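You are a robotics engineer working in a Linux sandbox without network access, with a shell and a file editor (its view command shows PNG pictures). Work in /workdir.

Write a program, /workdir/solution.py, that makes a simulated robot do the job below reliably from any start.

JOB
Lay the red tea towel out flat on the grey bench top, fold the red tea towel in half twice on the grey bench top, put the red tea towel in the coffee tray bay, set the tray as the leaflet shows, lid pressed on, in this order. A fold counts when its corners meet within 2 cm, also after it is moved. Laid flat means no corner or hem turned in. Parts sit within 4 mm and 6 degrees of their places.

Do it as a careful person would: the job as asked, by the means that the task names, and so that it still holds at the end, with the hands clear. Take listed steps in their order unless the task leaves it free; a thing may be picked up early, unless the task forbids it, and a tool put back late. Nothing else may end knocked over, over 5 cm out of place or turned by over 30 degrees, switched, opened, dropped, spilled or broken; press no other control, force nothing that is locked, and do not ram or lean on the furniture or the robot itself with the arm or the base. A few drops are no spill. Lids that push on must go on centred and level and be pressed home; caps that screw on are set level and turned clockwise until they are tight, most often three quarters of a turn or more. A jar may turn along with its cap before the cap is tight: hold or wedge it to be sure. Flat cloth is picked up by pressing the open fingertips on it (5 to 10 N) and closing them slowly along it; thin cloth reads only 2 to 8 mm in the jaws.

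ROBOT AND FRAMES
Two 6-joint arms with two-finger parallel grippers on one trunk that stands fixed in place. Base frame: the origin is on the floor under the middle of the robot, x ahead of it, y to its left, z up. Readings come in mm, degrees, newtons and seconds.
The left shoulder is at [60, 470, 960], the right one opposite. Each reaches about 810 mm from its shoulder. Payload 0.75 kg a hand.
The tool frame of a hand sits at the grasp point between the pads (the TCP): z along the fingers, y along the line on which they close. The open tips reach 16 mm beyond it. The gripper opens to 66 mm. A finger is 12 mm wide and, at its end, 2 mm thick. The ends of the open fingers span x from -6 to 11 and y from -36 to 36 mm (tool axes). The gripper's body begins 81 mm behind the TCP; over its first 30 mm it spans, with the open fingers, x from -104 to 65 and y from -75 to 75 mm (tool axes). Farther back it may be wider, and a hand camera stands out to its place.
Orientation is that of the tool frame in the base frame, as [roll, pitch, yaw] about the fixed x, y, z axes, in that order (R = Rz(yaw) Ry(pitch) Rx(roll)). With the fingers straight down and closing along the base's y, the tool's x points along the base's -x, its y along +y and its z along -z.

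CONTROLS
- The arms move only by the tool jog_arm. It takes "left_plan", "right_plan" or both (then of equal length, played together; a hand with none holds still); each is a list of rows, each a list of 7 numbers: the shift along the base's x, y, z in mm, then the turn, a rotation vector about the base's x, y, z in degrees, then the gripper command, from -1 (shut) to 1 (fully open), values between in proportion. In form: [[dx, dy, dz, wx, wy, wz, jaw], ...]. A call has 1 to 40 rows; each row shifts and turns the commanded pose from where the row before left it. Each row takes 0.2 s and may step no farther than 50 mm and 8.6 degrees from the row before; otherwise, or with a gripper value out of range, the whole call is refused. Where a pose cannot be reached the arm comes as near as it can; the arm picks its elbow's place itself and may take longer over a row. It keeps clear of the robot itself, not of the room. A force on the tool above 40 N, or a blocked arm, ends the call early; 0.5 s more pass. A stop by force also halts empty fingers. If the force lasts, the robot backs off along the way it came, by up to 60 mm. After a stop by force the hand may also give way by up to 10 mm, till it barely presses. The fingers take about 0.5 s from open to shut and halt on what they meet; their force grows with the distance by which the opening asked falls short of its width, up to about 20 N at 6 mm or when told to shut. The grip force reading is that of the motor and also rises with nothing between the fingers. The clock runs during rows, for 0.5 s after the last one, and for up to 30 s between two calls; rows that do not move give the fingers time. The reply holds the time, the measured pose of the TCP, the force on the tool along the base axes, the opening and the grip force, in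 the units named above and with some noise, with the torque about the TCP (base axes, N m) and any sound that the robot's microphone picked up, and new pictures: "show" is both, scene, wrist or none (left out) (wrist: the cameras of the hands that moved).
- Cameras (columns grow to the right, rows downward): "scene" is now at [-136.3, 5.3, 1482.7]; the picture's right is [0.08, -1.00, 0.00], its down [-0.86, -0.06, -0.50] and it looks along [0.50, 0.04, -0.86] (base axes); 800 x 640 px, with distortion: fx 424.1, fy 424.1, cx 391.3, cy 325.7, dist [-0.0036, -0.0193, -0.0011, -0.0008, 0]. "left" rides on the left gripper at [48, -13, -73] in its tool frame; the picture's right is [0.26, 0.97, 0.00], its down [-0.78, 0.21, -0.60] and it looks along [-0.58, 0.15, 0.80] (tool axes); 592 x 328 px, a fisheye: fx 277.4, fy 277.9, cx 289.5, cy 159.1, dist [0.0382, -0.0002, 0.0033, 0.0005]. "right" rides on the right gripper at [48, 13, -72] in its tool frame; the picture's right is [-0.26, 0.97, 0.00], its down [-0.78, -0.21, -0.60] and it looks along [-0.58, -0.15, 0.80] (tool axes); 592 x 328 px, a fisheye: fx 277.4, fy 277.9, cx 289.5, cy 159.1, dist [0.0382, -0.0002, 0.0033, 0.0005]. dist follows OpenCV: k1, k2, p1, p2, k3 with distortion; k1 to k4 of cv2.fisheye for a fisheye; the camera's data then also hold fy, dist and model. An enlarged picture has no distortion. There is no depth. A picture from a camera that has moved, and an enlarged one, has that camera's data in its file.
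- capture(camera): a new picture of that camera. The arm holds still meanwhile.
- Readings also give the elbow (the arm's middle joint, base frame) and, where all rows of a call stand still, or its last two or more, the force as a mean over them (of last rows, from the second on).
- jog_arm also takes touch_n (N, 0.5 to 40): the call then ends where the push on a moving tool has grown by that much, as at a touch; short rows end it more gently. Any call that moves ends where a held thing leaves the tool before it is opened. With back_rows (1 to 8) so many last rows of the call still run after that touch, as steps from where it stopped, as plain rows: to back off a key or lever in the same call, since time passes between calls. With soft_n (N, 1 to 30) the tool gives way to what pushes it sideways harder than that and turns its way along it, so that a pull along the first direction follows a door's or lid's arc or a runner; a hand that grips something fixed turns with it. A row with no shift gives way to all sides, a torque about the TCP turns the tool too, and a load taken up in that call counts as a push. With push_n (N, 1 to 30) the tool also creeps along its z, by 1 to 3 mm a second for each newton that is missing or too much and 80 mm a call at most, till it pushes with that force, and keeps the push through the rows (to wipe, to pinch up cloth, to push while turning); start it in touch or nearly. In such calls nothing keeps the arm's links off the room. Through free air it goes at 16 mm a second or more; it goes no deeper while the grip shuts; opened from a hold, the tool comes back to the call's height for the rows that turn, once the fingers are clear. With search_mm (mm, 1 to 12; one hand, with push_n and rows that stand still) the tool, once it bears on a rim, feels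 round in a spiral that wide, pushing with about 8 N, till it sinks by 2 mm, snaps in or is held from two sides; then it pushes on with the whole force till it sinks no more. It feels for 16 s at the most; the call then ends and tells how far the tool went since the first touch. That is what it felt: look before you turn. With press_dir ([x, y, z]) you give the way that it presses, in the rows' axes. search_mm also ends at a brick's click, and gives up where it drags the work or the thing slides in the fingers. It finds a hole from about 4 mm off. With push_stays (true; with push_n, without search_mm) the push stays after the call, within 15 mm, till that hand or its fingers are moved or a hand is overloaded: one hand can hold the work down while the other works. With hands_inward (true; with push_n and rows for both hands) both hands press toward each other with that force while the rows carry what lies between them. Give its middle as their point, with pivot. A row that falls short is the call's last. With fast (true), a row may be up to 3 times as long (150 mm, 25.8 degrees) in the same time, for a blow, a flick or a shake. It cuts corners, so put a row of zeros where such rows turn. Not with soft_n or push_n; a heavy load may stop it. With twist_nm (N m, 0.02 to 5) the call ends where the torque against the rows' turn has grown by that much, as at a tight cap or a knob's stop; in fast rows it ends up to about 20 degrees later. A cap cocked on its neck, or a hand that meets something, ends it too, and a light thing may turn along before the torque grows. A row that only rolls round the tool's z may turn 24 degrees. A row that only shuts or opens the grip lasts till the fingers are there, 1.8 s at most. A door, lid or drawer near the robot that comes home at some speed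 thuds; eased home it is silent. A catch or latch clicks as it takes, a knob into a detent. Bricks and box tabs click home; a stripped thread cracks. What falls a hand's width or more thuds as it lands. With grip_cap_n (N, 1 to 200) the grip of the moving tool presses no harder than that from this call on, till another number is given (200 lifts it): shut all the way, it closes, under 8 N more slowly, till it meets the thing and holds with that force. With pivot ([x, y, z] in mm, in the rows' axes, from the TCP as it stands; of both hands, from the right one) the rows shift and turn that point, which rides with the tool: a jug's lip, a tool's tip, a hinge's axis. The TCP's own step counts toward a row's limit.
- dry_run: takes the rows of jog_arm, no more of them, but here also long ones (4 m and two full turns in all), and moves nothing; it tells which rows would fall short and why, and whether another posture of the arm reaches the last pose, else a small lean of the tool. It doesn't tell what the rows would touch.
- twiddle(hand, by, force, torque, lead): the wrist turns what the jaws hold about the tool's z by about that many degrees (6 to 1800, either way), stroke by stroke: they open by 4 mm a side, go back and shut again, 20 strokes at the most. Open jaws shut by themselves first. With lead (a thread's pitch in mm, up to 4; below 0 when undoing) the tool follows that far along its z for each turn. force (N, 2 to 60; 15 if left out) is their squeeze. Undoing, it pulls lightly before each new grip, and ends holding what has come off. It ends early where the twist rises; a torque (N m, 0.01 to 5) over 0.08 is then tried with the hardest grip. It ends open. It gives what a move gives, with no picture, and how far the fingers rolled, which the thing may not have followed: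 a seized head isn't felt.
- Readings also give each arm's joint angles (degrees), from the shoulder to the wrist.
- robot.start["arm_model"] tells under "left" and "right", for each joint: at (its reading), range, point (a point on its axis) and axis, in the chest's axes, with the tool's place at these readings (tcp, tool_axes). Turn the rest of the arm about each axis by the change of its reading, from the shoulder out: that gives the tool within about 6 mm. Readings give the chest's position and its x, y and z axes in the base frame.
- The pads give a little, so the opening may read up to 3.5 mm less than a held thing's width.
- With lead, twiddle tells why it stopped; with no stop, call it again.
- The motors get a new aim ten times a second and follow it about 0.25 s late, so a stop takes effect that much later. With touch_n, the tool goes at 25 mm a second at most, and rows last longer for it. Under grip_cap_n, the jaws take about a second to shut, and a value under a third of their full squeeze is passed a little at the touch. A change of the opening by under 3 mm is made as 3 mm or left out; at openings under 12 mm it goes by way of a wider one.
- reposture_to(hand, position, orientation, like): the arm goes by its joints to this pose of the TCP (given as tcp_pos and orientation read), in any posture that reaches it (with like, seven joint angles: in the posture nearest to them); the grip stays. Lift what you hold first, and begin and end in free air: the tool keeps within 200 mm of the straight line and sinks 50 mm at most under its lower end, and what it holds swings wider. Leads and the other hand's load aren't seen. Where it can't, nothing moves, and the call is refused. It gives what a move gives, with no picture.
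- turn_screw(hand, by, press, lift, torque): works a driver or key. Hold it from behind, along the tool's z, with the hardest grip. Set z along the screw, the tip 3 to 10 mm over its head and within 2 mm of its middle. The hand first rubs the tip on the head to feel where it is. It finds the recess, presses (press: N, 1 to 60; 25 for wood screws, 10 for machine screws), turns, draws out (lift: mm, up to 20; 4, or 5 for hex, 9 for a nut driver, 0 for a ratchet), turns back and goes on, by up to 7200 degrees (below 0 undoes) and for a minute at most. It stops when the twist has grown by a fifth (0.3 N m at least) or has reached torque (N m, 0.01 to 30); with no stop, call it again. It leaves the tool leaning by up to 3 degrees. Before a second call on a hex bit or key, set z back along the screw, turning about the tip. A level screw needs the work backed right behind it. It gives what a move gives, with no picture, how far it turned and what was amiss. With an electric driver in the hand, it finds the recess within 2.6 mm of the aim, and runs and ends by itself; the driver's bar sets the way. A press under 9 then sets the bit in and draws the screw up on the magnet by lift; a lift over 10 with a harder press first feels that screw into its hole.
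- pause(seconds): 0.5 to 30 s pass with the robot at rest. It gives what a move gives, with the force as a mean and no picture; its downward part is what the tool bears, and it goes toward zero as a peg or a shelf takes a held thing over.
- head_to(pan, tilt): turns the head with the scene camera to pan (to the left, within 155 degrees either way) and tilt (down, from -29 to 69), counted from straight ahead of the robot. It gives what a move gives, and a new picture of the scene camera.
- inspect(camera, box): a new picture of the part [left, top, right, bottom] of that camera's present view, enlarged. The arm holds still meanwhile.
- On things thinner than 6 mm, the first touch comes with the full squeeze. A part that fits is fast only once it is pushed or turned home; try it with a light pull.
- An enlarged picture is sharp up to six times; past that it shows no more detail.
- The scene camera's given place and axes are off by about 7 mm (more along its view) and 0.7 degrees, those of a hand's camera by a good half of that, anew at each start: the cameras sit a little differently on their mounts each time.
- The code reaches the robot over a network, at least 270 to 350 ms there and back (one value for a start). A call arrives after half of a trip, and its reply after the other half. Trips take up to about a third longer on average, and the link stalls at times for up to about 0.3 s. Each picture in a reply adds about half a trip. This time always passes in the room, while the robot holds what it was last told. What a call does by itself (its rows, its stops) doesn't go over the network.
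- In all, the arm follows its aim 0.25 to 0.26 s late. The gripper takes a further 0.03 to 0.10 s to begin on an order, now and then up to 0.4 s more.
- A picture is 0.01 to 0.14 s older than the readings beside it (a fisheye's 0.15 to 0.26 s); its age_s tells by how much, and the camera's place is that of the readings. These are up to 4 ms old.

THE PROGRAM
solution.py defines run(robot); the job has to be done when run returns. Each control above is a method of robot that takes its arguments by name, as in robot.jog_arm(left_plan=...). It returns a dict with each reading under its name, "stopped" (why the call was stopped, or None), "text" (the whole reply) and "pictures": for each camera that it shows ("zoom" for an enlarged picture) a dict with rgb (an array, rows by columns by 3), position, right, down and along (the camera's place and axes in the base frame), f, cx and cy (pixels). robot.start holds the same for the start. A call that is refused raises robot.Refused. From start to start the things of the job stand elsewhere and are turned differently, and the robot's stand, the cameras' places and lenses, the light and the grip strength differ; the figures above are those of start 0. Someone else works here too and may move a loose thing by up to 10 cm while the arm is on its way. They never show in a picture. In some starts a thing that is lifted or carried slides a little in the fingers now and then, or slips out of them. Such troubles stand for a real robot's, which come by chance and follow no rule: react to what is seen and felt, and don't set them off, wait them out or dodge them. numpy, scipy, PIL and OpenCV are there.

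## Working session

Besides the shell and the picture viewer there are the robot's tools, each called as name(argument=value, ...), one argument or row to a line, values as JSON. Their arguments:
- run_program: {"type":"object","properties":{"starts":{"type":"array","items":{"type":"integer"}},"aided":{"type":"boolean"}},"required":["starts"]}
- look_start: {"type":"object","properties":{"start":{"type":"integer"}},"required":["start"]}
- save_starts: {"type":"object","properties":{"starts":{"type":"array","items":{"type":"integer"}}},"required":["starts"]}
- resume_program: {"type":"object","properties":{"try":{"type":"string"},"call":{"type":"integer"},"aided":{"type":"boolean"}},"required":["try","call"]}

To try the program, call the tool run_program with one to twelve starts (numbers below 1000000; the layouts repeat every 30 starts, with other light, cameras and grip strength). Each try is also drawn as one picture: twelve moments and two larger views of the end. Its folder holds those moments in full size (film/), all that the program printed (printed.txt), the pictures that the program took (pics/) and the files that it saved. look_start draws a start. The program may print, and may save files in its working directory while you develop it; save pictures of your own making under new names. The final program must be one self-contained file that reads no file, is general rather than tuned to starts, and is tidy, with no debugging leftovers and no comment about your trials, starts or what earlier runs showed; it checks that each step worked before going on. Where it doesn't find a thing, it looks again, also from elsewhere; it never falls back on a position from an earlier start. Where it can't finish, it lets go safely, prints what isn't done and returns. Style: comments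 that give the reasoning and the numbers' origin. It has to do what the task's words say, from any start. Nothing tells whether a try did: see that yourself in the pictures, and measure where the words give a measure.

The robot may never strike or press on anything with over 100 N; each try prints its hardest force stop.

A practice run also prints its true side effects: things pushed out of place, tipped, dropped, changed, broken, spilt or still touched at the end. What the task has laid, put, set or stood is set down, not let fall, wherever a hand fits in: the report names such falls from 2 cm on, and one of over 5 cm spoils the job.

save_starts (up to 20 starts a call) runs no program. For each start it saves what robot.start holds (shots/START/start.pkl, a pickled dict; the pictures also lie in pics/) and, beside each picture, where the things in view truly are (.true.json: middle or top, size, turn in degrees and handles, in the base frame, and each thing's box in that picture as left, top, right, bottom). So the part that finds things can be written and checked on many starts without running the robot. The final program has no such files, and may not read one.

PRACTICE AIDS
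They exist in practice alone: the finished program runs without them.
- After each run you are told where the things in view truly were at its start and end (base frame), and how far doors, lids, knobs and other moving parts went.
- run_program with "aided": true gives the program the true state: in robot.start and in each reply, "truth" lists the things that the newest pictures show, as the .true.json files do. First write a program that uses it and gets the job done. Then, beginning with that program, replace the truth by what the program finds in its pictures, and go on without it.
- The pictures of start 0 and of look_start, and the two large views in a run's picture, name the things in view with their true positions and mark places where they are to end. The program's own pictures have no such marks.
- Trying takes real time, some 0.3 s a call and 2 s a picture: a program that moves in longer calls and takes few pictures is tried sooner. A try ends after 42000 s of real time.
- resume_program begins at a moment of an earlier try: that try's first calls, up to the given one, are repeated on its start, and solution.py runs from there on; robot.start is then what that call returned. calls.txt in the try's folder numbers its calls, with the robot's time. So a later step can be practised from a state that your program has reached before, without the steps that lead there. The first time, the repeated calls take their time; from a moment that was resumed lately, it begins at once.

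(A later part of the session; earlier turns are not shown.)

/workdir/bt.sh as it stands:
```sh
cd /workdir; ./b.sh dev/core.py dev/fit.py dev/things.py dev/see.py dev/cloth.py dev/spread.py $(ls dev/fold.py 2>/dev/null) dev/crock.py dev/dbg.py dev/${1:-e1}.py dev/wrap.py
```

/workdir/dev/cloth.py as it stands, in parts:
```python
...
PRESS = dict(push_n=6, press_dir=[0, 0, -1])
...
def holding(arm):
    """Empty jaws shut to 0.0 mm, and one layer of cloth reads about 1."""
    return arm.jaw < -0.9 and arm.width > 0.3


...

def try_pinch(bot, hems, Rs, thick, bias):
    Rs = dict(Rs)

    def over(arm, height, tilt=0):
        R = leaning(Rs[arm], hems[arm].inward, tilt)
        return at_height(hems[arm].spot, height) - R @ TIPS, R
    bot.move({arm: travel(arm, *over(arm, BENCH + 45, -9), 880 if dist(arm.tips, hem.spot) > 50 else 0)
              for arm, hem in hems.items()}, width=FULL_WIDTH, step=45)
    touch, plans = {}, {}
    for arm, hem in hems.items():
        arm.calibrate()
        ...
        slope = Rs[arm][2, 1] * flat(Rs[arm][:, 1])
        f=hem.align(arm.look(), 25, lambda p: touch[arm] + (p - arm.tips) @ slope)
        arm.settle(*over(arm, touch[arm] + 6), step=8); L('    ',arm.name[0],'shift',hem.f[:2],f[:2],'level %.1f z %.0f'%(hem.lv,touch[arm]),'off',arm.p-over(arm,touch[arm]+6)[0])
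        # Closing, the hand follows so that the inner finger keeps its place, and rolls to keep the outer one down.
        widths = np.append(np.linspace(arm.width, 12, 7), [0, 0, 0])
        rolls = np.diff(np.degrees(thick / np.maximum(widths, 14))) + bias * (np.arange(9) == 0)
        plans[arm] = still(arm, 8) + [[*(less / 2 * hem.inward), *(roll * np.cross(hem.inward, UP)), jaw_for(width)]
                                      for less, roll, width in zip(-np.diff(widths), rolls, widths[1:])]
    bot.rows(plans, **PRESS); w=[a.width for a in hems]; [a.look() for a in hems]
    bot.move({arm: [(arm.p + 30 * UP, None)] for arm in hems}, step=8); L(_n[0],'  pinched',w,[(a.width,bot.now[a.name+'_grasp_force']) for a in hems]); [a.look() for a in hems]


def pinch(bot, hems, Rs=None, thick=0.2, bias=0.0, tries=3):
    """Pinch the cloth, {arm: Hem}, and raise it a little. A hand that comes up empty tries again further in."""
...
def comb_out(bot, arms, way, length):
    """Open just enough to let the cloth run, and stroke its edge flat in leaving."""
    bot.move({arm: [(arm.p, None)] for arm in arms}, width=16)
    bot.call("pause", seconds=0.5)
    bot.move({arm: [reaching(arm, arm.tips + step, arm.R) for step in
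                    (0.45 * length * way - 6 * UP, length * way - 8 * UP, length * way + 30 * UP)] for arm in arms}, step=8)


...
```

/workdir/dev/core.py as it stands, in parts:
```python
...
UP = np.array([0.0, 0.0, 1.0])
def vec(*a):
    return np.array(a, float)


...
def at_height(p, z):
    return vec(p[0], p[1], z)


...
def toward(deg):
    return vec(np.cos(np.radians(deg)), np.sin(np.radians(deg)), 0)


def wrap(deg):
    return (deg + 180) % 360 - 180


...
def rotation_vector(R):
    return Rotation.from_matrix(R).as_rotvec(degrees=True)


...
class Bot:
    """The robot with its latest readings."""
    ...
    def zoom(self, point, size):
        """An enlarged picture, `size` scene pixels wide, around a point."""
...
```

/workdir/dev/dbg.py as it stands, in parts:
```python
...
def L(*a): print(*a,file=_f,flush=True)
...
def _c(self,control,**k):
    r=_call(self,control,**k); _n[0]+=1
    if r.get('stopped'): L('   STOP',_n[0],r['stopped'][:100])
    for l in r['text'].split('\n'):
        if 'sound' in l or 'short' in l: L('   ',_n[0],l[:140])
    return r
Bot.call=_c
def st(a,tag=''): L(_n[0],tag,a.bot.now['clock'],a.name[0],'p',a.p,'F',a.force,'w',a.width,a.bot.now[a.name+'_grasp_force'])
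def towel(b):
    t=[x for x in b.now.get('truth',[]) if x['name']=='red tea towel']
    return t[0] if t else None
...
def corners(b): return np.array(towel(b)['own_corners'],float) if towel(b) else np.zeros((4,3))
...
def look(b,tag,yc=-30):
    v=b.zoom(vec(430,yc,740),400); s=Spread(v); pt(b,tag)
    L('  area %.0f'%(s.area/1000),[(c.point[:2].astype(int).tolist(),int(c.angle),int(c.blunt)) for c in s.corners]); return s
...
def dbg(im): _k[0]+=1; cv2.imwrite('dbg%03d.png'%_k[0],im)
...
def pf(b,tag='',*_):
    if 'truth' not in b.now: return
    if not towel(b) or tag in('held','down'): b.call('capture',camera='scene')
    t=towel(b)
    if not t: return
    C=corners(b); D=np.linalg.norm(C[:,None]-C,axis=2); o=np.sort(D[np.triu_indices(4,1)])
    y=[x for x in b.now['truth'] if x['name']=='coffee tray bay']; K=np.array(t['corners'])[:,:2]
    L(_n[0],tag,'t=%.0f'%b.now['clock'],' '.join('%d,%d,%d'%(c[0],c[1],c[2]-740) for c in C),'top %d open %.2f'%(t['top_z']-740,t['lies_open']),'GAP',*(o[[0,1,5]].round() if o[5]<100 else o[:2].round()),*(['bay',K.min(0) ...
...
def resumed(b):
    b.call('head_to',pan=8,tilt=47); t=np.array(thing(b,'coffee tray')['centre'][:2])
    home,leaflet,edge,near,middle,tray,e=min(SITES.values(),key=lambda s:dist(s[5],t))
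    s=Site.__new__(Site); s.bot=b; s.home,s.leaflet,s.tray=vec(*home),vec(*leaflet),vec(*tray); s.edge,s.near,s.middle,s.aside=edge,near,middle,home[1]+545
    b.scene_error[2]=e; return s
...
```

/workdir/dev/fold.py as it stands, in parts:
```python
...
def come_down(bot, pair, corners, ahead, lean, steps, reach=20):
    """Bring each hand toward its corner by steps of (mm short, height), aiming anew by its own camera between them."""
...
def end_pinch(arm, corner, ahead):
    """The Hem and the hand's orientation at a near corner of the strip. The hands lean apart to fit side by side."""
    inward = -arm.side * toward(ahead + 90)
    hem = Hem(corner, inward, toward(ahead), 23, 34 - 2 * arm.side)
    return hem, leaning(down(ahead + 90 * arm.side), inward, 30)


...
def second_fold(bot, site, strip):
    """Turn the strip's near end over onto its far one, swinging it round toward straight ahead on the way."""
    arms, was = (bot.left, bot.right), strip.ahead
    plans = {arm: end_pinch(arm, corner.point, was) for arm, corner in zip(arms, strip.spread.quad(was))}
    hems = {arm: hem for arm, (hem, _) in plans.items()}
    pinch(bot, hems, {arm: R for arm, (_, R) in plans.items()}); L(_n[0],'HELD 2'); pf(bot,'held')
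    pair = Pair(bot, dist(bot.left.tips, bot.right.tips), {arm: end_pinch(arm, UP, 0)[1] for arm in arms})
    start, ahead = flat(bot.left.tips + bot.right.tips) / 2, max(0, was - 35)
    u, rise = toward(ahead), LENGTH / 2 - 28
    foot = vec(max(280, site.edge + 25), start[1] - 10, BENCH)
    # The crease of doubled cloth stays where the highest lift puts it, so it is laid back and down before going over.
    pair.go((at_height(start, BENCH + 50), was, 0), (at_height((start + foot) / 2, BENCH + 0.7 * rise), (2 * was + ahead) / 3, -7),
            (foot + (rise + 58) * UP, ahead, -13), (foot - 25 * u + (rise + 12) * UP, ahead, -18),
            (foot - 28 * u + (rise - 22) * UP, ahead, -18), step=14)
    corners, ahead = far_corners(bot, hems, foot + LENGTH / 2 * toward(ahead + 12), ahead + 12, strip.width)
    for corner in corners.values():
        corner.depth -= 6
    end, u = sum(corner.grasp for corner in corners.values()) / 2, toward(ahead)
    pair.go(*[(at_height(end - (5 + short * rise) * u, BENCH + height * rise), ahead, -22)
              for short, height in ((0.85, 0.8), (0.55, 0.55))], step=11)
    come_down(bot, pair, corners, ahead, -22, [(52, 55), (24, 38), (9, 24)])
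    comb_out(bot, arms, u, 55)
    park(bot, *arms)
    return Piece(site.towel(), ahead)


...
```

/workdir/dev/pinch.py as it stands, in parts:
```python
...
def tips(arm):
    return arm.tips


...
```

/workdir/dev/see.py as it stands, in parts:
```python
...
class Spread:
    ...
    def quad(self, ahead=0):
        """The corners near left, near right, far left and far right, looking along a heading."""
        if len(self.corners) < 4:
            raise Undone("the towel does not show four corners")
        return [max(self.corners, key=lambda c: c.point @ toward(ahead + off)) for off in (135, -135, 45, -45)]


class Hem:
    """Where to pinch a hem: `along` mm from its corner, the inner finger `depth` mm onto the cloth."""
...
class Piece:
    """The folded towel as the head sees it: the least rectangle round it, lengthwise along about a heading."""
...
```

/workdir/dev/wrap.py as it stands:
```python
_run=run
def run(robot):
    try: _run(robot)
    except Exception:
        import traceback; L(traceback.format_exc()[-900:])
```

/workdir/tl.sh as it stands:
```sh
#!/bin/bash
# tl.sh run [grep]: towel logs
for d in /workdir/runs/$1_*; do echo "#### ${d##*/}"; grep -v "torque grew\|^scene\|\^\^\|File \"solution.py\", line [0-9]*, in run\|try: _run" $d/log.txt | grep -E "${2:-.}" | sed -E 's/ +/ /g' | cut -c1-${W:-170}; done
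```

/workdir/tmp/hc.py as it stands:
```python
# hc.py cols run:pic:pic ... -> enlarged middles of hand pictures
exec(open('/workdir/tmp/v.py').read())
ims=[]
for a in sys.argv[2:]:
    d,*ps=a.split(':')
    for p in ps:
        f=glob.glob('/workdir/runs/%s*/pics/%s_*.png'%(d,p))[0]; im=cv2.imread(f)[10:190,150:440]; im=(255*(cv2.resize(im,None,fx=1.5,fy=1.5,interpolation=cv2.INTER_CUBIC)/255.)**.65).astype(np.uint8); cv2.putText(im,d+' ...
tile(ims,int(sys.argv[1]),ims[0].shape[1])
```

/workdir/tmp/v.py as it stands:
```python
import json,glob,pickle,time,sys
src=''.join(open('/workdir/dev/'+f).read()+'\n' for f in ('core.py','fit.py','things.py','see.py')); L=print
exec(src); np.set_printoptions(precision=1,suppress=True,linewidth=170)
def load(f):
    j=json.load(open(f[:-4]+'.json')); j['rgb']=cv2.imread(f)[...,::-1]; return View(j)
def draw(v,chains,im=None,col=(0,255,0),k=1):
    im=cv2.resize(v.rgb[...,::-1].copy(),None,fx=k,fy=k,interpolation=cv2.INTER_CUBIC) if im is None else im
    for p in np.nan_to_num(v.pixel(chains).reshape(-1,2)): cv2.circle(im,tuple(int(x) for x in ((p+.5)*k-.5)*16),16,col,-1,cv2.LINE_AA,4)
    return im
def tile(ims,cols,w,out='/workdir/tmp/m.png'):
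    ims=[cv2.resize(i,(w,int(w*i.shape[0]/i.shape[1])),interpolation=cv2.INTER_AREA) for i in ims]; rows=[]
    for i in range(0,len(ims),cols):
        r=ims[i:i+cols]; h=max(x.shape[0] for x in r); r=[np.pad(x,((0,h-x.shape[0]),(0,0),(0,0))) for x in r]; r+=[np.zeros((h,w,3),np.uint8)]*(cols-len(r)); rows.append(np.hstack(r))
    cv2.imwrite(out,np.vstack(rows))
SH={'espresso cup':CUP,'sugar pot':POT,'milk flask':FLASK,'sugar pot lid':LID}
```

```bash
cd /workdir && python3 - <<'E'
import re
p='dev/cloth.py'; s=open(p).read()
s=s.replace('''    """Empty jaws shut to 0.0 mm, and one layer of cloth reads about 1."""
    return arm.jaw < -0.9 and arm.width > 0.3
''','''    """Empty jaws shut to 0.0 mm, or stop short of that with no force. One layer of cloth reads 1 to 2 mm."""
    return arm.jaw < -0.9 and arm.width > 0.3 and arm.bot.now[arm.name + "_grasp_force"] > 0.8
''')
s=s.replace("def try_pinch(bot, hems, Rs, thick, bias):\n    Rs = dict(Rs)\n","def try_pinch(bot, hems, Rs, thick, bias):\n    Rs = dict(Rs); PRESS=dict(push_n=P.get('push',6), press_dir=[0, 0, -1])\n")
s=s.replace("[a.look() for a in hems]\n\n\ndef pinch","[held(a,hems[a]) for a in hems]\n\n\ndef pinch")
open(p,'w').write(s)
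p='dev/dbg.py'; s=open(p).read()
s=s.replace("    return r\nBot.call=_c","""    for a in ('left','right'):
        q=self.now[a+'_joint angles']; bad=q[5]<0 or abs(q[4])>170
        if bad!=_flip.get(a,False): L('   FLIP',_n[0],a,q); _flip[a]=bad
    return r
_flip={}; P={}
Bot.call=_c""")
s+='''def held(a,hem):
    a.look()
    if not towel(a.bot): return
    C=corners(a.bot); C=C[np.linalg.norm(C-a.tips,axis=1)<70]; s=np.sign(a.R[:,1]@hem.inward)
    L('     HOLD',a.name[0],'d%d'%hem.depth,'w %.1f f %.0f'%(a.width,a.bot.now[a.name+'_grasp_force']),*['(%.0f %.0f %.0f)'%tuple((c-a.tips)@a.R*(1,s,-1)) for c in C])
'''
open(p,'w').write(s)
open('dev/e4.py','w').write('''def run(robot):
    P.update(PARAMS)
    bot=Bot(robot); site=resumed(bot); arms=(bot.left,bot.right)
    strip=Piece(site.towel(),38); was=strip.ahead; pf(bot,'start')
    plans = {arm: end_pinch(arm, corner.point, was) for arm, corner in zip(arms, strip.spread.quad(was))}
    hems = {arm: hem for arm, (hem, _) in plans.items()}
    for h in hems.values(): h.depth=P['depth']
    try_pinch(bot, hems, {arm: R for arm, (_, R) in plans.items()},P['thick'],P['bias']); bot.zoom((bot.left.tips+bot.right.tips)/2,110)
''')
open('bp.sh','w').write('''cd /workdir; echo "PARAMS=dict($2)" > dev/params.py; ./b.sh dev/core.py dev/fit.py dev/things.py dev/see.py dev/cloth.py dev/spread.py dev/fold.py dev/crock.py dev/dbg.py dev/params.py dev/$1.py dev/wrap.py\n''')
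E
chmod +x bp.sh; cat b.sh; ./bp.sh e4 "push=12,depth=36,thick=0.2,bias=0"
```

```text
#!/bin/bash
cd /workdir; cat "$@" > solution.py && python3 -m py_compile solution.py && echo built
built
```

resume_program(
  try="runs/094_start9",
  call=214,
  aided=true,
)

```text
start 9: the program ran to its end; ended at 437 s after 30 calls; force stops 0; side effects: ct towel is still touched; picture: runs/097_start9/film.png
truly, at the start (base frame, mm): red tea towel middle [477.0, 296.0, 763.0], its own corners [[499.0, 344.0, 741.0], [571.0, 237.0, 761.0], [451.0, 289.0, 802.0], [436.0, 391.0, 741.0]], 27% lying open; grey bench top top [625.0, 10.0, 740.0], turned -90.0 degrees; coffee tray bay top [445.0, -17.0, 745.0], turned -90.0 degrees; espresso cup middle [315.0, -348.0, 777.0], turned -90.0 degrees; espresso cup middle [399.0, -348.0, 777.0], turned -90.0 degrees; espresso cup middle [323.0, -441.0, 777.0], turned -73.0 degrees; espresso cup middle [447.0, -428.0, 777.0], turned 95.0 degrees; sugar pot middle [483.0, -348.0, 779.0], turned -90.0 degrees; milk flask middle [546.0, -363.0, 786.0], turned 88.0 degrees; sugar pot lid middle [545.0, -440.0, 762.0], turned -10.0 degrees; coffee tray middle [445.0, -100.0, 755.0], turned -90.0 degrees; crockery board middle [435.0, -390.0, 744.0], turned -90.0 degrees
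truly, at the end (base frame, mm): red tea towel middle [505.0, 92.0, 744.0], its own corners [[702.0, 137.0, 741.0], [395.0, -55.0, 753.0], [398.0, -43.0, 772.0], [702.0, 136.0, 743.0]], 47% lying open; grey bench top top [625.0, 10.0, 740.0], turned -90.0 degrees; espresso cup middle [315.0, -348.0, 777.0], turned -90.0 degrees; espresso cup middle [399.0, -348.0, 777.0], turned -90.0 degrees; espresso cup middle [323.0, -441.0, 777.0], turned -73.0 degrees; espresso cup middle [447.0, -428.0, 777.0], turned 95.0 degrees; sugar pot middle [483.0, -348.0, 779.0], turned -90.0 degrees; milk flask middle [546.0, -363.0, 786.0], turned 88.0 degrees; sugar pot lid middle [545.0, -440.0, 762.0], turned -10.0 degrees; crockery board middle [435.0, -390.0, 744.0], turned -90.0 degrees; leaflet middle [763.0, -198.0, 873.0], turned -91.0 degrees; coffee tray middle [447.0, 446.0, 755.0], turned -91.0 degrees
```

```bash
cd /workdir; ./tl.sh 097; ./bp.sh e4 "push=6,depth=36,thick=1.5,bias=0.5"
```

```text
#### 097_start9
 piece [505.9 99.4] 30 403 x 149 fill 0.978
3 start t=392 708,132,1 370,-68,1 366,-63,8 709,131,3 top 14 open 0.52 GAP 2.0 9.0
 l shift [-3.8 2.4] [15. 4.2] level 3.6 z 742 off [-0.5 -1. 0.7]
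 r shift [ -5.8 -13.8] [8.4 1.5] level 0.5 z 739 off [0. 0.7 0.2]
27 pinched [5.1, 2.3] [(5.3, 17.7), (2.3, 27.7)]
 HOLD l d36 w 5.3 f 18
 HOLD r d36 w 2.3 f 28 (17 -3 10) (-1 6 22)
built
```

resume_program(
  try="runs/094_start9",
  call=214,
  aided=true,
)

```text
start 9: the program ran to its end; ended at 437 s after 30 calls; force stops 0; side effects: ct towel is still touched; picture: runs/098_start9/film.png
truly, at the start (base frame, mm): red tea towel middle [477.0, 296.0, 763.0], its own corners [[499.0, 344.0, 741.0], [571.0, 237.0, 761.0], [451.0, 289.0, 802.0], [436.0, 391.0, 741.0]], 27% lying open; grey bench top top [625.0, 10.0, 740.0], turned -90.0 degrees; coffee tray bay top [445.0, -17.0, 745.0], turned -90.0 degrees; espresso cup middle [315.0, -348.0, 777.0], turned -90.0 degrees; espresso cup middle [399.0, -348.0, 777.0], turned -90.0 degrees; espresso cup middle [323.0, -441.0, 777.0], turned -73.0 degrees; espresso cup middle [447.0, -428.0, 777.0], turned 95.0 degrees; sugar pot middle [483.0, -348.0, 779.0], turned -90.0 degrees; milk flask middle [546.0, -363.0, 786.0], turned 88.0 degrees; sugar pot lid middle [545.0, -440.0, 762.0], turned -10.0 degrees; coffee tray middle [445.0, -100.0, 755.0], turned -90.0 degrees; crockery board middle [435.0, -390.0, 744.0], turned -90.0 degrees
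truly, at the end (base frame, mm): red tea towel middle [502.0, 92.0, 744.0], its own corners [[702.0, 134.0, 741.0], [396.0, -49.0, 765.0], [389.0, -41.0, 779.0], [703.0, 133.0, 743.0]], 48% lying open; grey bench top top [625.0, 10.0, 740.0], turned -90.0 degrees; espresso cup middle [315.0, -348.0, 777.0], turned -90.0 degrees; espresso cup middle [399.0, -348.0, 777.0], turned -90.0 degrees; espresso cup middle [323.0, -441.0, 777.0], turned -73.0 degrees; espresso cup middle [447.0, -428.0, 777.0], turned 95.0 degrees; sugar pot middle [483.0, -348.0, 779.0], turned -90.0 degrees; milk flask middle [546.0, -363.0, 786.0], turned 88.0 degrees; sugar pot lid middle [545.0, -440.0, 762.0], turned -10.0 degrees; crockery board middle [435.0, -390.0, 744.0], turned -90.0 degrees; leaflet middle [763.0, -198.0, 873.0], turned -91.0 degrees; coffee tray middle [447.0, 446.0, 755.0], turned -91.0 degrees
```

```bash
cd /workdir; ./tl.sh 098; ./bp.sh e4 "push=10,depth=48,thick=1.5,bias=0"
```

```text
#### 098_start9
 piece [505.9 99.4] 30 403 x 149 fill 0.978
3 start t=392 708,132,1 370,-68,1 366,-63,8 709,131,3 top 14 open 0.52 GAP 2.0 9.0
 l shift [-3.2 1.6] [8.1 5.9] level 3.3 z 741 off [ 0.1 -0.4 0.8]
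 r shift [ -6.6 -14.4] [5.3 0.8] level 1.2 z 739 off [-0.2 0.6 -0.8]
27 pinched [2.3, 2.5] [(2.3, 27.7), (2.5, 12.7)]
 HOLD l d36 w 2.3 f 28
 HOLD r d36 w 2.5 f 13 (15 5 13) (-1 5 20)
built
```

resume_program(
  try="runs/094_start9",
  call=214,
  aided=true,
)

```text
start 9: the program ran to its end; ended at 437 s after 30 calls; force stops 0; side effects: ct towel is still touched; picture: runs/099_start9/film.png
truly, at the start (base frame, mm): red tea towel middle [477.0, 296.0, 763.0], its own corners [[499.0, 344.0, 741.0], [571.0, 237.0, 761.0], [451.0, 289.0, 802.0], [436.0, 391.0, 741.0]], 27% lying open; grey bench top top [625.0, 10.0, 740.0], turned -90.0 degrees; coffee tray bay top [445.0, -17.0, 745.0], turned -90.0 degrees; espresso cup middle [315.0, -348.0, 777.0], turned -90.0 degrees; espresso cup middle [399.0, -348.0, 777.0], turned -90.0 degrees; espresso cup middle [323.0, -441.0, 777.0], turned -73.0 degrees; espresso cup middle [447.0, -428.0, 777.0], turned 95.0 degrees; sugar pot middle [483.0, -348.0, 779.0], turned -90.0 degrees; milk flask middle [546.0, -363.0, 786.0], turned 88.0 degrees; sugar pot lid middle [545.0, -440.0, 762.0], turned -10.0 degrees; coffee tray middle [445.0, -100.0, 755.0], turned -90.0 degrees; crockery board middle [435.0, -390.0, 744.0], turned -90.0 degrees
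truly, at the end (base frame, mm): red tea towel middle [503.0, 93.0, 746.0], its own corners [[696.0, 140.0, 741.0], [413.0, -49.0, 760.0], [405.0, -34.0, 782.0], [696.0, 138.0, 743.0]], 45% lying open; grey bench top top [625.0, 10.0, 740.0], turned -90.0 degrees; coffee tray bay top [449.0, 530.0, 745.0], turned -91.0 degrees; espresso cup middle [315.0, -348.0, 777.0], turned -90.0 degrees; espresso cup middle [399.0, -348.0, 777.0], turned -90.0 degrees; espresso cup middle [323.0, -441.0, 777.0], turned -73.0 degrees; espresso cup middle [447.0, -428.0, 777.0], turned 95.0 degrees; sugar pot middle [483.0, -348.0, 779.0], turned -90.0 degrees; milk flask middle [546.0, -363.0, 786.0], turned 88.0 degrees; sugar pot lid middle [545.0, -440.0, 762.0], turned -10.0 degrees; crockery board middle [435.0, -390.0, 744.0], turned -90.0 degrees; leaflet middle [763.0, -198.0, 873.0], turned -91.0 degrees; coffee tray middle [447.0, 446.0, 755.0], turned -91.0 degrees
```

```bash
cd /workdir; ./tl.sh 099; ls runs/099*/pics
```

```text
#### 099_start9
 piece [505.9 99.4] 30 403 x 149 fill 0.978
3 start t=392 708,132,1 370,-68,1 366,-63,8 709,131,3 top 14 open 0.52 GAP 2.0 9.0
 l shift [-3.2 1.6] [14.4 5. ] level 3.2 z 741 off [-1.3 0.5 -0.4]
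 r shift [ -4.6 -12. ] [8.4 1.5] level 0.5 z 738 off [-0.9 -0.1 -0.4]
27 pinched [8.3, 3.9] [(3.0, 14.3), (3.5, 9.9)]
 HOLD l d48 w 3.0 f 14
 HOLD r d48 w 3.5 f 10 (17 2 15) (-9 5 25)
255_zoom.json
255_zoom.png
256_scene.json
256_scene.png
257_scene.json
257_scene.png
258_zoom.json
258_zoom.png
260_left.json
260_left.png
261_left.json
261_left.png
262_right.json
262_right.png
263_right.json
263_right.png
273_left.json
273_left.png
277_right.json
277_right.png
281_left.json
281_left.png
282_right.json
282_right.png
285_left.json
285_left.png
286_right.json
286_right.png
287_zoom.json
287_zoom.png
```

```bash
cd /workdir && python3 tmp/hc.py 4 097:277:282:286:285 098:277:282:286:285 099:277:282:286:285
```

```text
Traceback (most recent call last):
  File "/workdir/tmp/hc.py", line 7, in <module>
    f=glob.glob('/workdir/runs/%s*/pics/%s_*.png'%(d,p))[0]; im=cv2.imread(f)[10:190,150:440]; im=(255*(cv2.resize(im,None,fx=1.5,fy=1.5,interpolation=cv2.INTER_CUBIC)/255.)**.65).astype(np.uint8); cv2.putText(im,d+' '+f.split('/')[-1][:-4],(3,16),0,.55,(0,255,255),1); ims.append(im)
      ~~~~~~~~~~~~~~~~~~~~~~~~~~~~~~~~~~~~~~~~~~~~~~~~~~^^^
IndexError: list index out of range
```

View /workdir/tmp/m.png

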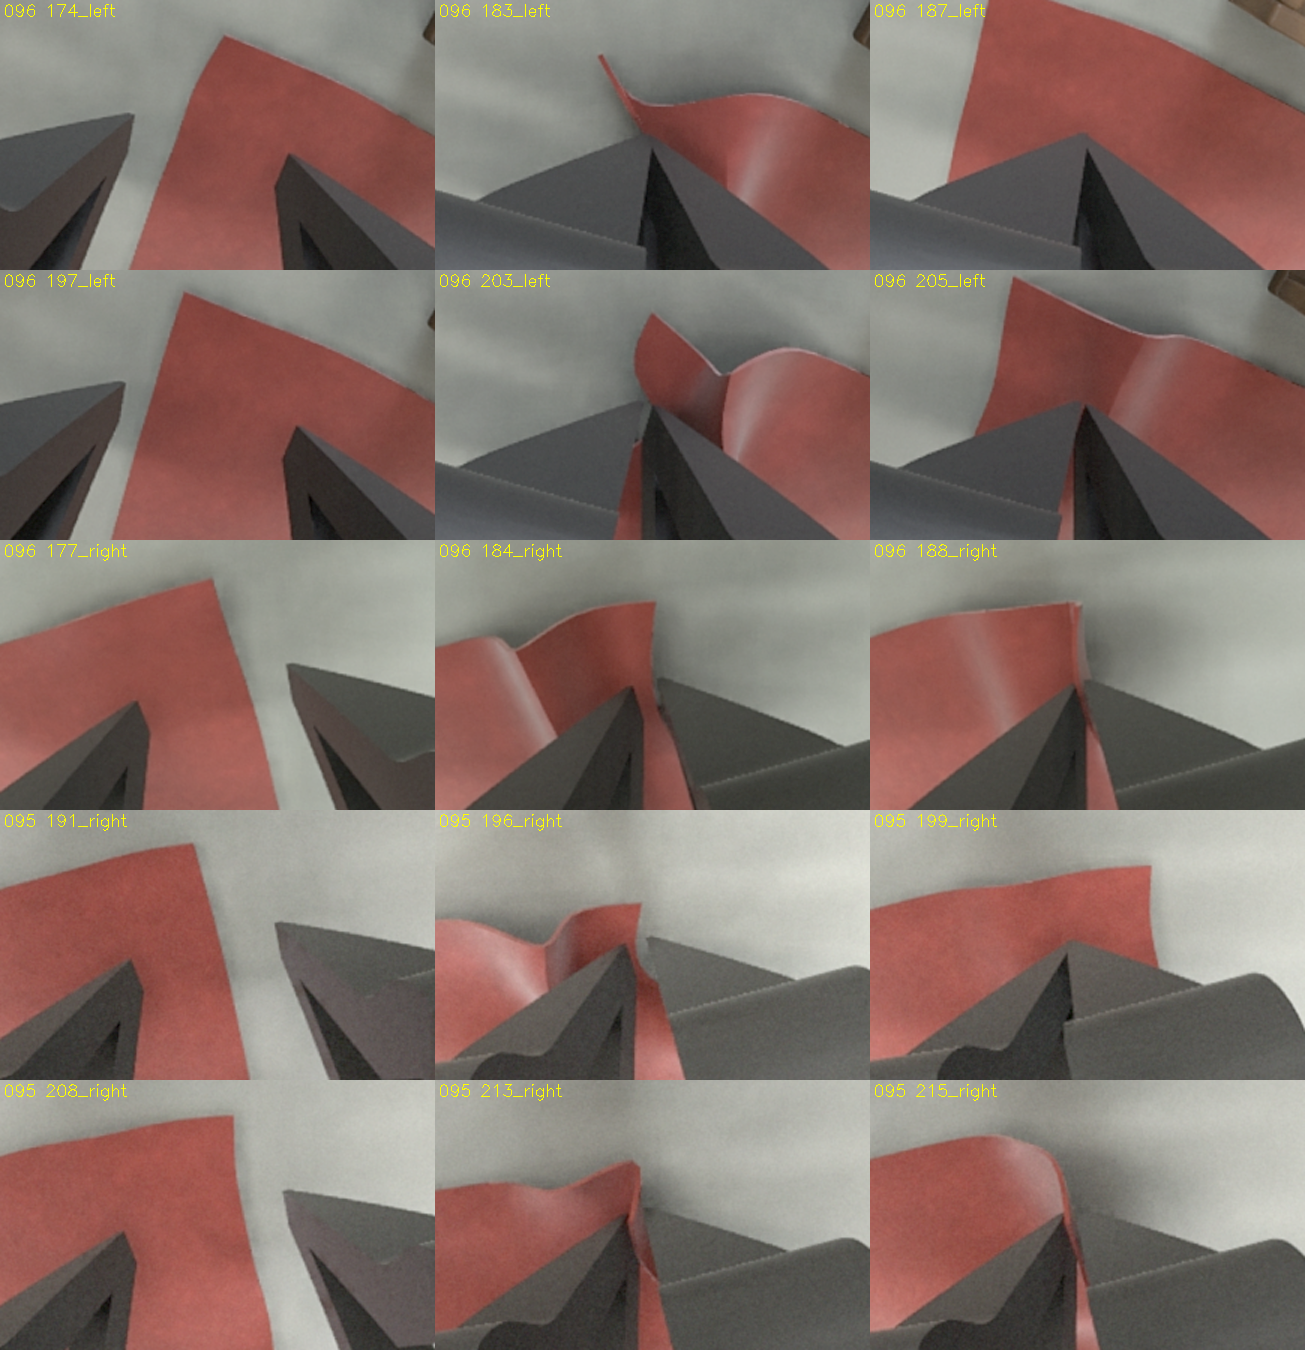

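```bash
cd /workdir && cat > tmp/hl.py <<'E'
# hl.py cols run:side:idx,idx ... -> enlarged middles of hand pictures, by (negative) index among that hand's pictures
exec(open('/workdir/tmp/v.py').read())
ims=[]
for a in sys.argv[2:]:
    d,s,ps=a.split(':')
    F=sorted(glob.glob('/workdir/runs/%s*/pics/*_%s*.png'%(d,s)),key=lambda f:int(f.split('/')[-1].split('_')[0]))
    for p in ps.split(','):
        f=F[int(p)]; im=cv2.imread(f)
        im=im[10:190,150:440] if s!='z' else cv2.resize(im,(290,232),interpolation=cv2.INTER_AREA)[26:206]
        im=(255*(cv2.resize(im,None,fx=1.1,fy=1.1,interpolation=cv2.INTER_CUBIC)/255.)**.65).astype(np.uint8); cv2.putText(im,d+' '+f.split('/')[-1][:-4],(3,16),0,.5,(0,255,255),1); ims.append(im)
tile(ims,int(sys.argv[1]),ims[0].shape[1])
E
python3 tmp/hl.py 4 097:r:-3,-2,-1 097:l:-1 098:r:-3,-2,-1 098:l:-1 099:r:-3,-2,-1 099:l:-1
```

```text
(no output)
```

View /workdir/tmp/m.png

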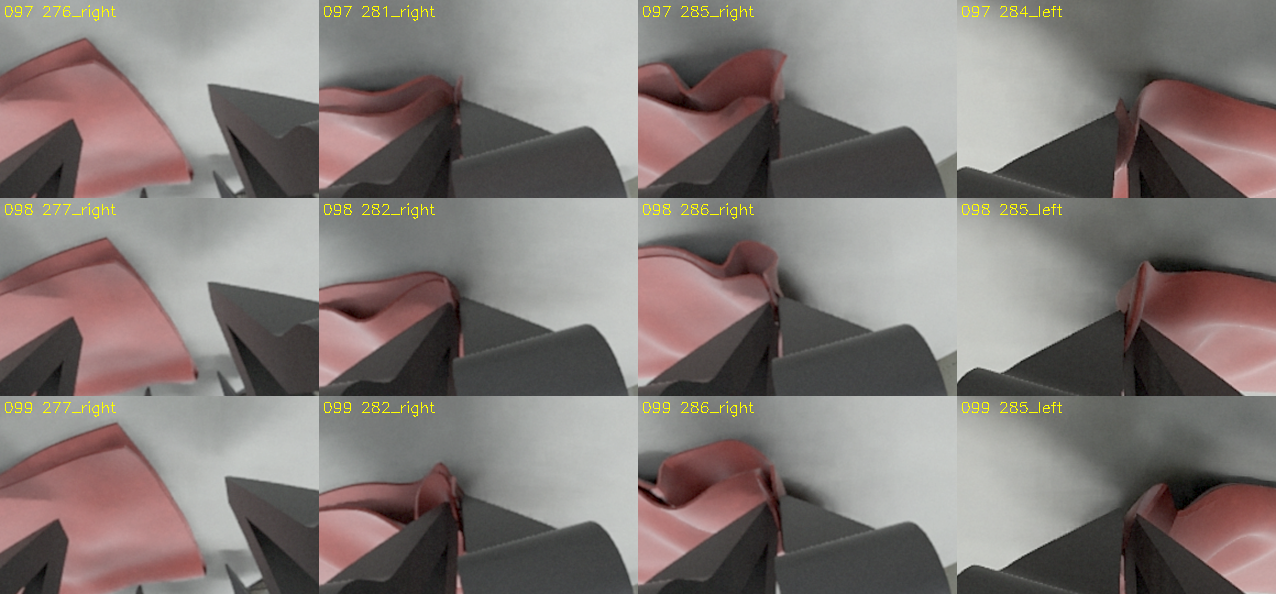

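```bash
cd /workdir && ls runs/088_start9/pics | grep -E "zoom.png" | tr '\n' ' '; ls runs/061_start2/pics | grep -E "png" | tail -12| tr '\n' ' '; cat tmp/crop.py; tail -15 runs/061_start2/log.txt | cut -c1-200
```

```text
174_zoom.png 177_zoom.png 223_zoom.png 244_zoom.png 255_zoom.png 286_zoom.png 303_zoom.png 313_zoom.png 323_zoom.png 333_zoom.png 267_zoom.png 269_zoom.png 271_left.png 273_right.png 275_zoom.png 276_left.png 277_right.png 279_zoom.png 280_left.png 281_right.png 286_zoom.png 287_zoom.png # crop.py cols width half file:x,y,z ... -> tmp/m.png : crops round a world point (half = mm)
exec(open('/workdir/tmp/v.py').read())
ims=[]
for a in sys.argv[4:]:
    f,p=a.split(':'); v=load('/workdir/runs/'+f); p=vec(*map(float,p.split(','))); c=v.pixel(p); h=float(sys.argv[3])*v.f[0]/np.linalg.norm(p-v.position)
    k=int(sys.argv[2])/2/h; M=np.array([[k,0,(h-c[0])*k],[0,k,(.7*h-c[1])*k]])
    im=cv2.warpAffine(v.rgb[...,::-1].copy(),M,(int(sys.argv[2]),int(.7*int(sys.argv[2]))),flags=cv2.INTER_CUBIC); im=(255*(im/255.)**.7).astype(np.uint8); cv2.putText(im,f.split('/')[-1][:-4],(3,16),0,.55,(0,255,255),1); ims.append(im)
tile(ims,int(sys.argv[1]),int(sys.argv[2]))
   hand [4.1 4.1 0. ] tips [383.3  43.3 797.6]
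   hand [-12.6  -3.1   0. ] tips [434.8 -49.3 795.6]
38    B [189.0, 193.0]
17  towel ([[489, -51, 743], [442, -54, 804], [440, -67, 794], [490, -51, 741]], 804.0, 0.26)
   hand [-1.  -0.2  0. ] tips [411.4  52.4 778.4]
   hand [-0.7 -1.2  0. ] tips [432.3 -55.6 776.6]
24    B [189.0, 193.0]
21  towel ([[489, -51, 743], [455, -48, 793], [453, -60, 784], [490, -51, 741]], 793.0, 0.26)
call 21
25 open towel ([[488, -51, 743], [462, -45, 792], [462, -56, 781], [489, -51, 741]], 792.0, 0.26)
26  towel ([[489, -51, 743], [500, -51, 743], [485, -57, 748], [490, -51, 741]], 764.0, 0.27)
   B [189.0, 193.0]
29 folded towel ([[489, -51, 743], [500, -51, 743], [485, -57, 748], [490, -51, 741]], 764.0, 0.27)
  area 31 [([453, 95], 105, 4), ([272, 47], 89, 3), ([305, -104], 86, 5), ([506, -54], 90, 9)]
call 29
```

```bash
cd /workdir && python3 tmp/crop.py 3 440 150 088_start9/pics/286_zoom.png:400,40,760 088_start9/pics/303_zoom.png:400,40,750 061_start2/pics/286_zoom.png:390,0,750; ls runs/088_start9/pics | grep png | tr '\n' ' ' | cut -c400-
```

```text
png 244_zoom.png 254_scene.png 255_zoom.png 257_left.png 258_left.png 259_right.png 260_right.png 270_left.png 274_right.png 278_left.png 279_right.png 281_left.png 283_right.png 284_scene.png 286_zoom.png 289_left.png 290_right.png 292_left.png 293_right.png 295_left.png 296_right.png 297_scene.png 302_scene.png 303_zoom.png 312_scene.png 313_zoom.png 322_scene.png 323_zoom.png 332_scene.png 333_zoom.png 335_left.png 337_left.png 338_left.png 343_left.png 348_left.png 350_left.png 
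```

View /workdir/tmp/m.png

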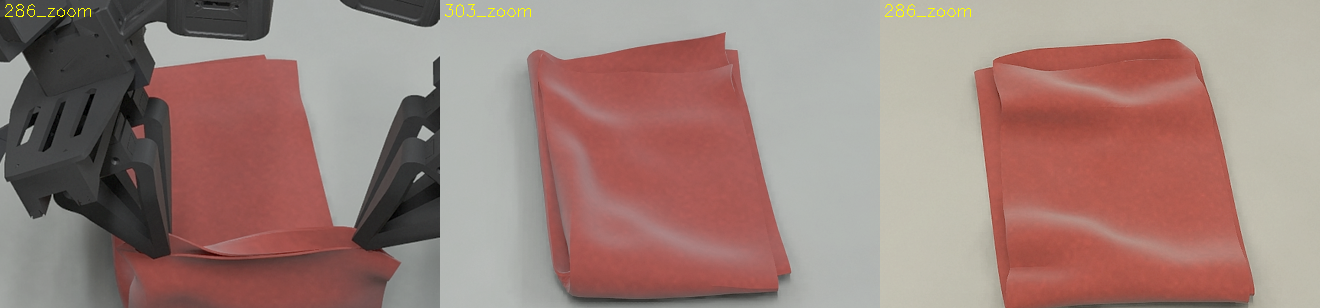

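```bash
cd /workdir && python3 - <<'E'
p='dev/cloth.py'; s=open(p).read()
s=s.replace("    bot.rows(plans, **PRESS); w=","""    if P.get('steps'):
        for arm,rows in plans.items():
            for part in (rows[:8],*[[r]+[[0]*6+[r[6]]] for r in rows[8:14]]):
                arm.rows(part,**PRESS); arm.look(); C=corners(bot); C=C[np.linalg.norm(C-arm.tips,axis=1)<80]; u=hems[arm].inward; o=hems[arm].grasp
                L('   w %.0f inner %.1f z %.1f tilt %.1f'%(arm.width,(arm.tips-o)@u+arm.width/2,arm.tips[2],rotation_vector(arm.R@Rs[arm].T)@np.cross(u,UP)),'T %.2f'%(vec(*bot.now[arm.name+'_torque'])@np.cross(u,UP)),'F %.1f %.1f'%(arm.force@u,arm.force[2]),*['(%.0f %.0f)'%((c-o)@u,c[2]-740) for c in C])
        return
    bot.rows(plans, **PRESS); w=""")
open(p,'w').write(s)
p='dev/e4.py'; s=open(p).read()
s=s.replace("    for h in hems.values()","    if P.get('one'): del hems[bot.left]\n    for h in hems.values()")
open(p,'w').write(s)
E
./bp.sh e4 "push=8,depth=36,thick=0.2,bias=0,steps=1,one=1"
```

```text
built
```

resume_program(
  try="runs/094_start9",
  call=214,
  aided=true,
)

```text
start 9: the program ran to its end; ended at 427 s after 28 calls; force stops 0; side effects: ct towel is still touched; picture: runs/100_start9/film.png
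truly, at the start (base frame, mm): red tea towel middle [477.0, 296.0, 763.0], its own corners [[499.0, 344.0, 741.0], [571.0, 237.0, 761.0], [451.0, 289.0, 802.0], [436.0, 391.0, 741.0]], 27% lying open; grey bench top top [625.0, 10.0, 740.0], turned -90.0 degrees; coffee tray bay top [445.0, -17.0, 745.0], turned -90.0 degrees; espresso cup middle [315.0, -348.0, 777.0], turned -90.0 degrees; espresso cup middle [399.0, -348.0, 777.0], turned -90.0 degrees; espresso cup middle [323.0, -441.0, 777.0], turned -73.0 degrees; espresso cup middle [447.0, -428.0, 777.0], turned 95.0 degrees; sugar pot middle [483.0, -348.0, 779.0], turned -90.0 degrees; milk flask middle [546.0, -363.0, 786.0], turned 88.0 degrees; sugar pot lid middle [545.0, -440.0, 762.0], turned -10.0 degrees; coffee tray middle [445.0, -100.0, 755.0], turned -90.0 degrees; crockery board middle [435.0, -390.0, 744.0], turned -90.0 degrees
truly, at the end (base frame, mm): red tea towel middle [503.0, 91.0, 743.0], its own corners [[706.0, 130.0, 741.0], [382.0, -51.0, 741.0], [381.0, -50.0, 756.0], [706.0, 127.0, 742.0]], 50% lying open; grey bench top top [625.0, 10.0, 740.0], turned -90.0 degrees; coffee tray bay top [449.0, 530.0, 745.0], turned -91.0 degrees; espresso cup middle [315.0, -348.0, 777.0], turned -90.0 degrees; espresso cup middle [399.0, -348.0, 777.0], turned -90.0 degrees; espresso cup middle [323.0, -441.0, 777.0], turned -73.0 degrees; espresso cup middle [447.0, -428.0, 777.0], turned 95.0 degrees; sugar pot middle [483.0, -348.0, 779.0], turned -90.0 degrees; milk flask middle [546.0, -363.0, 786.0], turned 88.0 degrees; sugar pot lid middle [545.0, -440.0, 762.0], turned -10.0 degrees; crockery board middle [435.0, -390.0, 744.0], turned -90.0 degrees; leaflet middle [763.0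, -198.0, 873.0], turned -91.0 degrees; coffee tray middle [447.0, 446.0, 755.0], turned -91.0 degrees
```

```bash
cd /workdir && ./bp.sh e4 "push=8,depth=36,thick=0.2,bias=-2.5,steps=1,one=1"
```

```text
built
```

resume_program(
  try="runs/094_start9",
  call=214,
  aided=true,
)

```text
start 9: the program ran to its end; ended at 427 s after 28 calls; force stops 0; side effects: ct towel is still touched; picture: runs/101_start9/film.png
truly, at the start (base frame, mm): red tea towel middle [477.0, 296.0, 763.0], its own corners [[499.0, 344.0, 741.0], [571.0, 237.0, 761.0], [451.0, 289.0, 802.0], [436.0, 391.0, 741.0]], 27% lying open; grey bench top top [625.0, 10.0, 740.0], turned -90.0 degrees; coffee tray bay top [445.0, -17.0, 745.0], turned -90.0 degrees; espresso cup middle [315.0, -348.0, 777.0], turned -90.0 degrees; espresso cup middle [399.0, -348.0, 777.0], turned -90.0 degrees; espresso cup middle [323.0, -441.0, 777.0], turned -73.0 degrees; espresso cup middle [447.0, -428.0, 777.0], turned 95.0 degrees; sugar pot middle [483.0, -348.0, 779.0], turned -90.0 degrees; milk flask middle [546.0, -363.0, 786.0], turned 88.0 degrees; sugar pot lid middle [545.0, -440.0, 762.0], turned -10.0 degrees; coffee tray middle [445.0, -100.0, 755.0], turned -90.0 degrees; crockery board middle [435.0, -390.0, 744.0], turned -90.0 degrees
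truly, at the end (base frame, mm): red tea towel middle [505.0, 93.0, 742.0], its own corners [[708.0, 132.0, 741.0], [372.0, -66.0, 741.0], [385.0, -54.0, 754.0], [709.0, 131.0, 743.0]], 52% lying open; grey bench top top [625.0, 10.0, 740.0], turned -90.0 degrees; coffee tray bay top [449.0, 530.0, 745.0], turned -91.0 degrees; espresso cup middle [315.0, -348.0, 777.0], turned -90.0 degrees; espresso cup middle [399.0, -348.0, 777.0], turned -90.0 degrees; espresso cup middle [323.0, -441.0, 777.0], turned -73.0 degrees; espresso cup middle [447.0, -428.0, 777.0], turned 95.0 degrees; sugar pot middle [483.0, -348.0, 779.0], turned -90.0 degrees; milk flask middle [546.0, -363.0, 786.0], turned 88.0 degrees; sugar pot lid middle [545.0, -440.0, 762.0], turned -10.0 degrees; crockery board middle [435.0, -390.0, 744.0], turned -90.0 degrees; leaflet middle [763.0, -198.0, 873.0], turned -91.0 degrees; coffee tray middle [447.0, 446.0, 755.0], turned -91.0 degrees
```

```bash
cd /workdir && ./tl.sh 100; ./tl.sh 101; python3 tmp/hl.py 4 100:r:-7,-5,-3,-1 101:r:-7,-5,-3,-1
```

```text
#### 100_start9
 piece [505.9 99.4] 30 403 x 149 fill 0.978
3 start t=392 708,132,1 370,-68,1 366,-63,8 709,131,3 top 14 open 0.52 GAP 2.0 9.0
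 r shift [ -6.1 -15.2] [-1.7 4.8] level 0.9 z 739 off [-0.1 -0. 0. ]
 w 50 inner -0.0 z 738.6 tilt 0.5 T -0.18 F -2.7 11.4 (-22 1) (-24 7)
 w 43 inner -3.6 z 738.5 tilt 0.2 T -0.04 F -9.1 10.8 (-26 1) (-27 8)
 w 37 inner -2.2 z 738.3 tilt 0.4 T 0.16 F -7.6 8.4 (-25 1) (-26 7)
 w 30 inner -2.0 z 738.3 tilt 0.6 T 0.17 F -7.1 9.0 (-23 1) (-22 10)
 w 24 inner -1.1 z 738.2 tilt 0.8 T 0.14 F -5.8 10.3 (-17 9) (-18 15)
 w 18 inner -0.9 z 738.4 tilt 1.0 T 0.17 F -7.5 12.3 (-9 12) (-11 15)
 w 12 inner -1.3 z 738.5 tilt 0.9 T 0.09 F -7.2 10.1 (-7 1) (-7 16)
#### 101_start9
 piece [505.9 99.4] 30 403 x 149 fill 0.978
3 start t=392 708,132,1 370,-68,1 366,-63,8 709,131,3 top 14 open 0.52 GAP 2.0 9.0
 r shift [ -6.1 -15.2] [-0.3 4.5] level 0.8 z 739 off [-0.8 0.7 -0.7]
 w 50 inner -0.9 z 738.4 tilt 0.1 T -0.09 F -3.6 11.1 (-23 1) (-24 7)
 w 42 inner -1.7 z 739.2 tilt -1.8 T 0.22 F -7.0 9.6 (-24 1) (-25 7)
 w 36 inner -1.5 z 739.1 tilt -2.0 T 0.23 F -7.5 9.9 (-25 1) (-25 7)
 w 31 inner -0.9 z 738.9 tilt -1.6 T 0.21 F -7.7 11.1 (-23 1) (-22 9)
 w 24 inner -0.8 z 738.8 tilt -1.8 T 0.03 F -3.8 10.3 (-25 1) (-18 13)
 w 18 inner -0.6 z 738.9 tilt -1.8 T 0.15 F -8.1 11.1 (-25 1) (-13 14)
 w 12 inner -1.2 z 738.9 tilt -1.4 T 0.02 F -6.0 9.4 (-24 1) (-7 14)
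```

View /workdir/tmp/m.png

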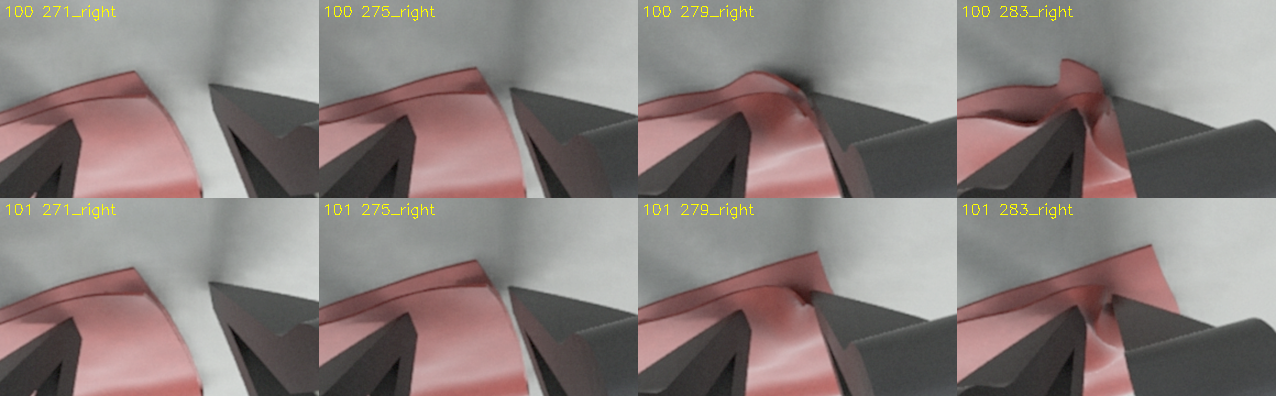

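```bash
cd /workdir
python3 - <<'E'
p='dev/cloth.py'; s=open(p).read()
i=s.index("    if P.get('steps'):"); j=s.index("    bot.rows(plans, **PRESS); w=")
s=s[:i]+s[j:]
open(p,'w').write(s)
p='dev/fold.py'; s=open(p).read()
s=s.replace("hem = Hem(corner, inward, toward(ahead), 23, 34 - 2 * arm.side)","hem = Hem(corner, inward, toward(ahead), 23 if arm.side>0 else P.get('along',23), 32 if arm.side>0 else P.get('depth',36))")
s=s.replace("pinch(bot, hems, {arm: R for arm, (_, R) in plans.items()}); L(_n[0],'HELD 2')","pinch(bot, hems, {arm: R for arm, (_, R) in plans.items()},P.get('thick',.2),P.get('bias',0)); L(_n[0],'HELD 2')")
s=s.replace("""    come_down(bot, pair, corners, ahead, -22, [(52, 55), (24, 38), (9, 24)])
    comb_out(bot, arms, u, 55)""","""    come_down(bot, pair, corners, ahead, -22, [(52, 55), (24, 38), (9, 24)]); bot.zoom(at_height(end-80*u,750),170); pf(bot,'low'); L('ahead',ahead)
    comb_out(bot, arms, u, 55)""")
open(p,'w').write(s)
open('dev/e5.py','w').write('''def run(robot):
    P.update(PARAMS)
    bot=Bot(robot); site=resumed(bot)
    packet=second_fold(bot,site,Piece(site.towel(),38)); pf(bot,'FOLD2')
''')
E
./bp.sh e5 "push=8,depth=42,along=14,thick=1,bias=0"
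```

```text
built
```

resume_program(
  try="runs/094_start9",
  call=214,
  aided=true,
)

```text
start 9: the program ran to its end; ended at 472 s after 47 calls; force stops 0; side effects: none; picture: runs/102_start9/film.png
truly, at the start (base frame, mm): red tea towel middle [477.0, 296.0, 763.0], its own corners [[499.0, 344.0, 741.0], [571.0, 237.0, 761.0], [451.0, 289.0, 802.0], [436.0, 391.0, 741.0]], 27% lying open; grey bench top top [625.0, 10.0, 740.0], turned -90.0 degrees; coffee tray bay top [445.0, -17.0, 745.0], turned -90.0 degrees; espresso cup middle [315.0, -348.0, 777.0], turned -90.0 degrees; espresso cup middle [399.0, -348.0, 777.0], turned -90.0 degrees; espresso cup middle [323.0, -441.0, 777.0], turned -73.0 degrees; espresso cup middle [447.0, -428.0, 777.0], turned 95.0 degrees; sugar pot middle [483.0, -348.0, 779.0], turned -90.0 degrees; milk flask middle [546.0, -363.0, 786.0], turned 88.0 degrees; sugar pot lid middle [545.0, -440.0, 762.0], turned -10.0 degrees; coffee tray middle [445.0, -100.0, 755.0], turned -90.0 degrees; crockery board middle [435.0, -390.0, 744.0], turned -90.0 degrees
truly, at the end (base frame, mm): red tea towel middle [421.0, 58.0, 746.0], its own corners [[571.0, 75.0, 741.0], [487.0, 26.0, 744.0], [414.0, 93.0, 743.0], [571.0, 73.0, 742.0]], 32% lying open; grey bench top top [625.0, 10.0, 740.0], turned -90.0 degrees; coffee tray bay top [449.0, 530.0, 745.0], turned -91.0 degrees; espresso cup middle [315.0, -348.0, 777.0], turned -90.0 degrees; espresso cup middle [399.0, -348.0, 777.0], turned -90.0 degrees; espresso cup middle [323.0, -441.0, 777.0], turned -73.0 degrees; espresso cup middle [447.0, -428.0, 777.0], turned 95.0 degrees; sugar pot middle [483.0, -348.0, 779.0], turned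 -90.0 degrees; milk flask middle [546.0, -363.0, 786.0], turned 88.0 degrees; sugar pot lid middle [545.0, -440.0, 762.0], turned -10.0 degrees; coffee tray middle [447.0, 446.0, 755.0], turned -91.0 degrees; crockery board middle [435.0, -390.0, 744.0], turned -90.0 degrees
```

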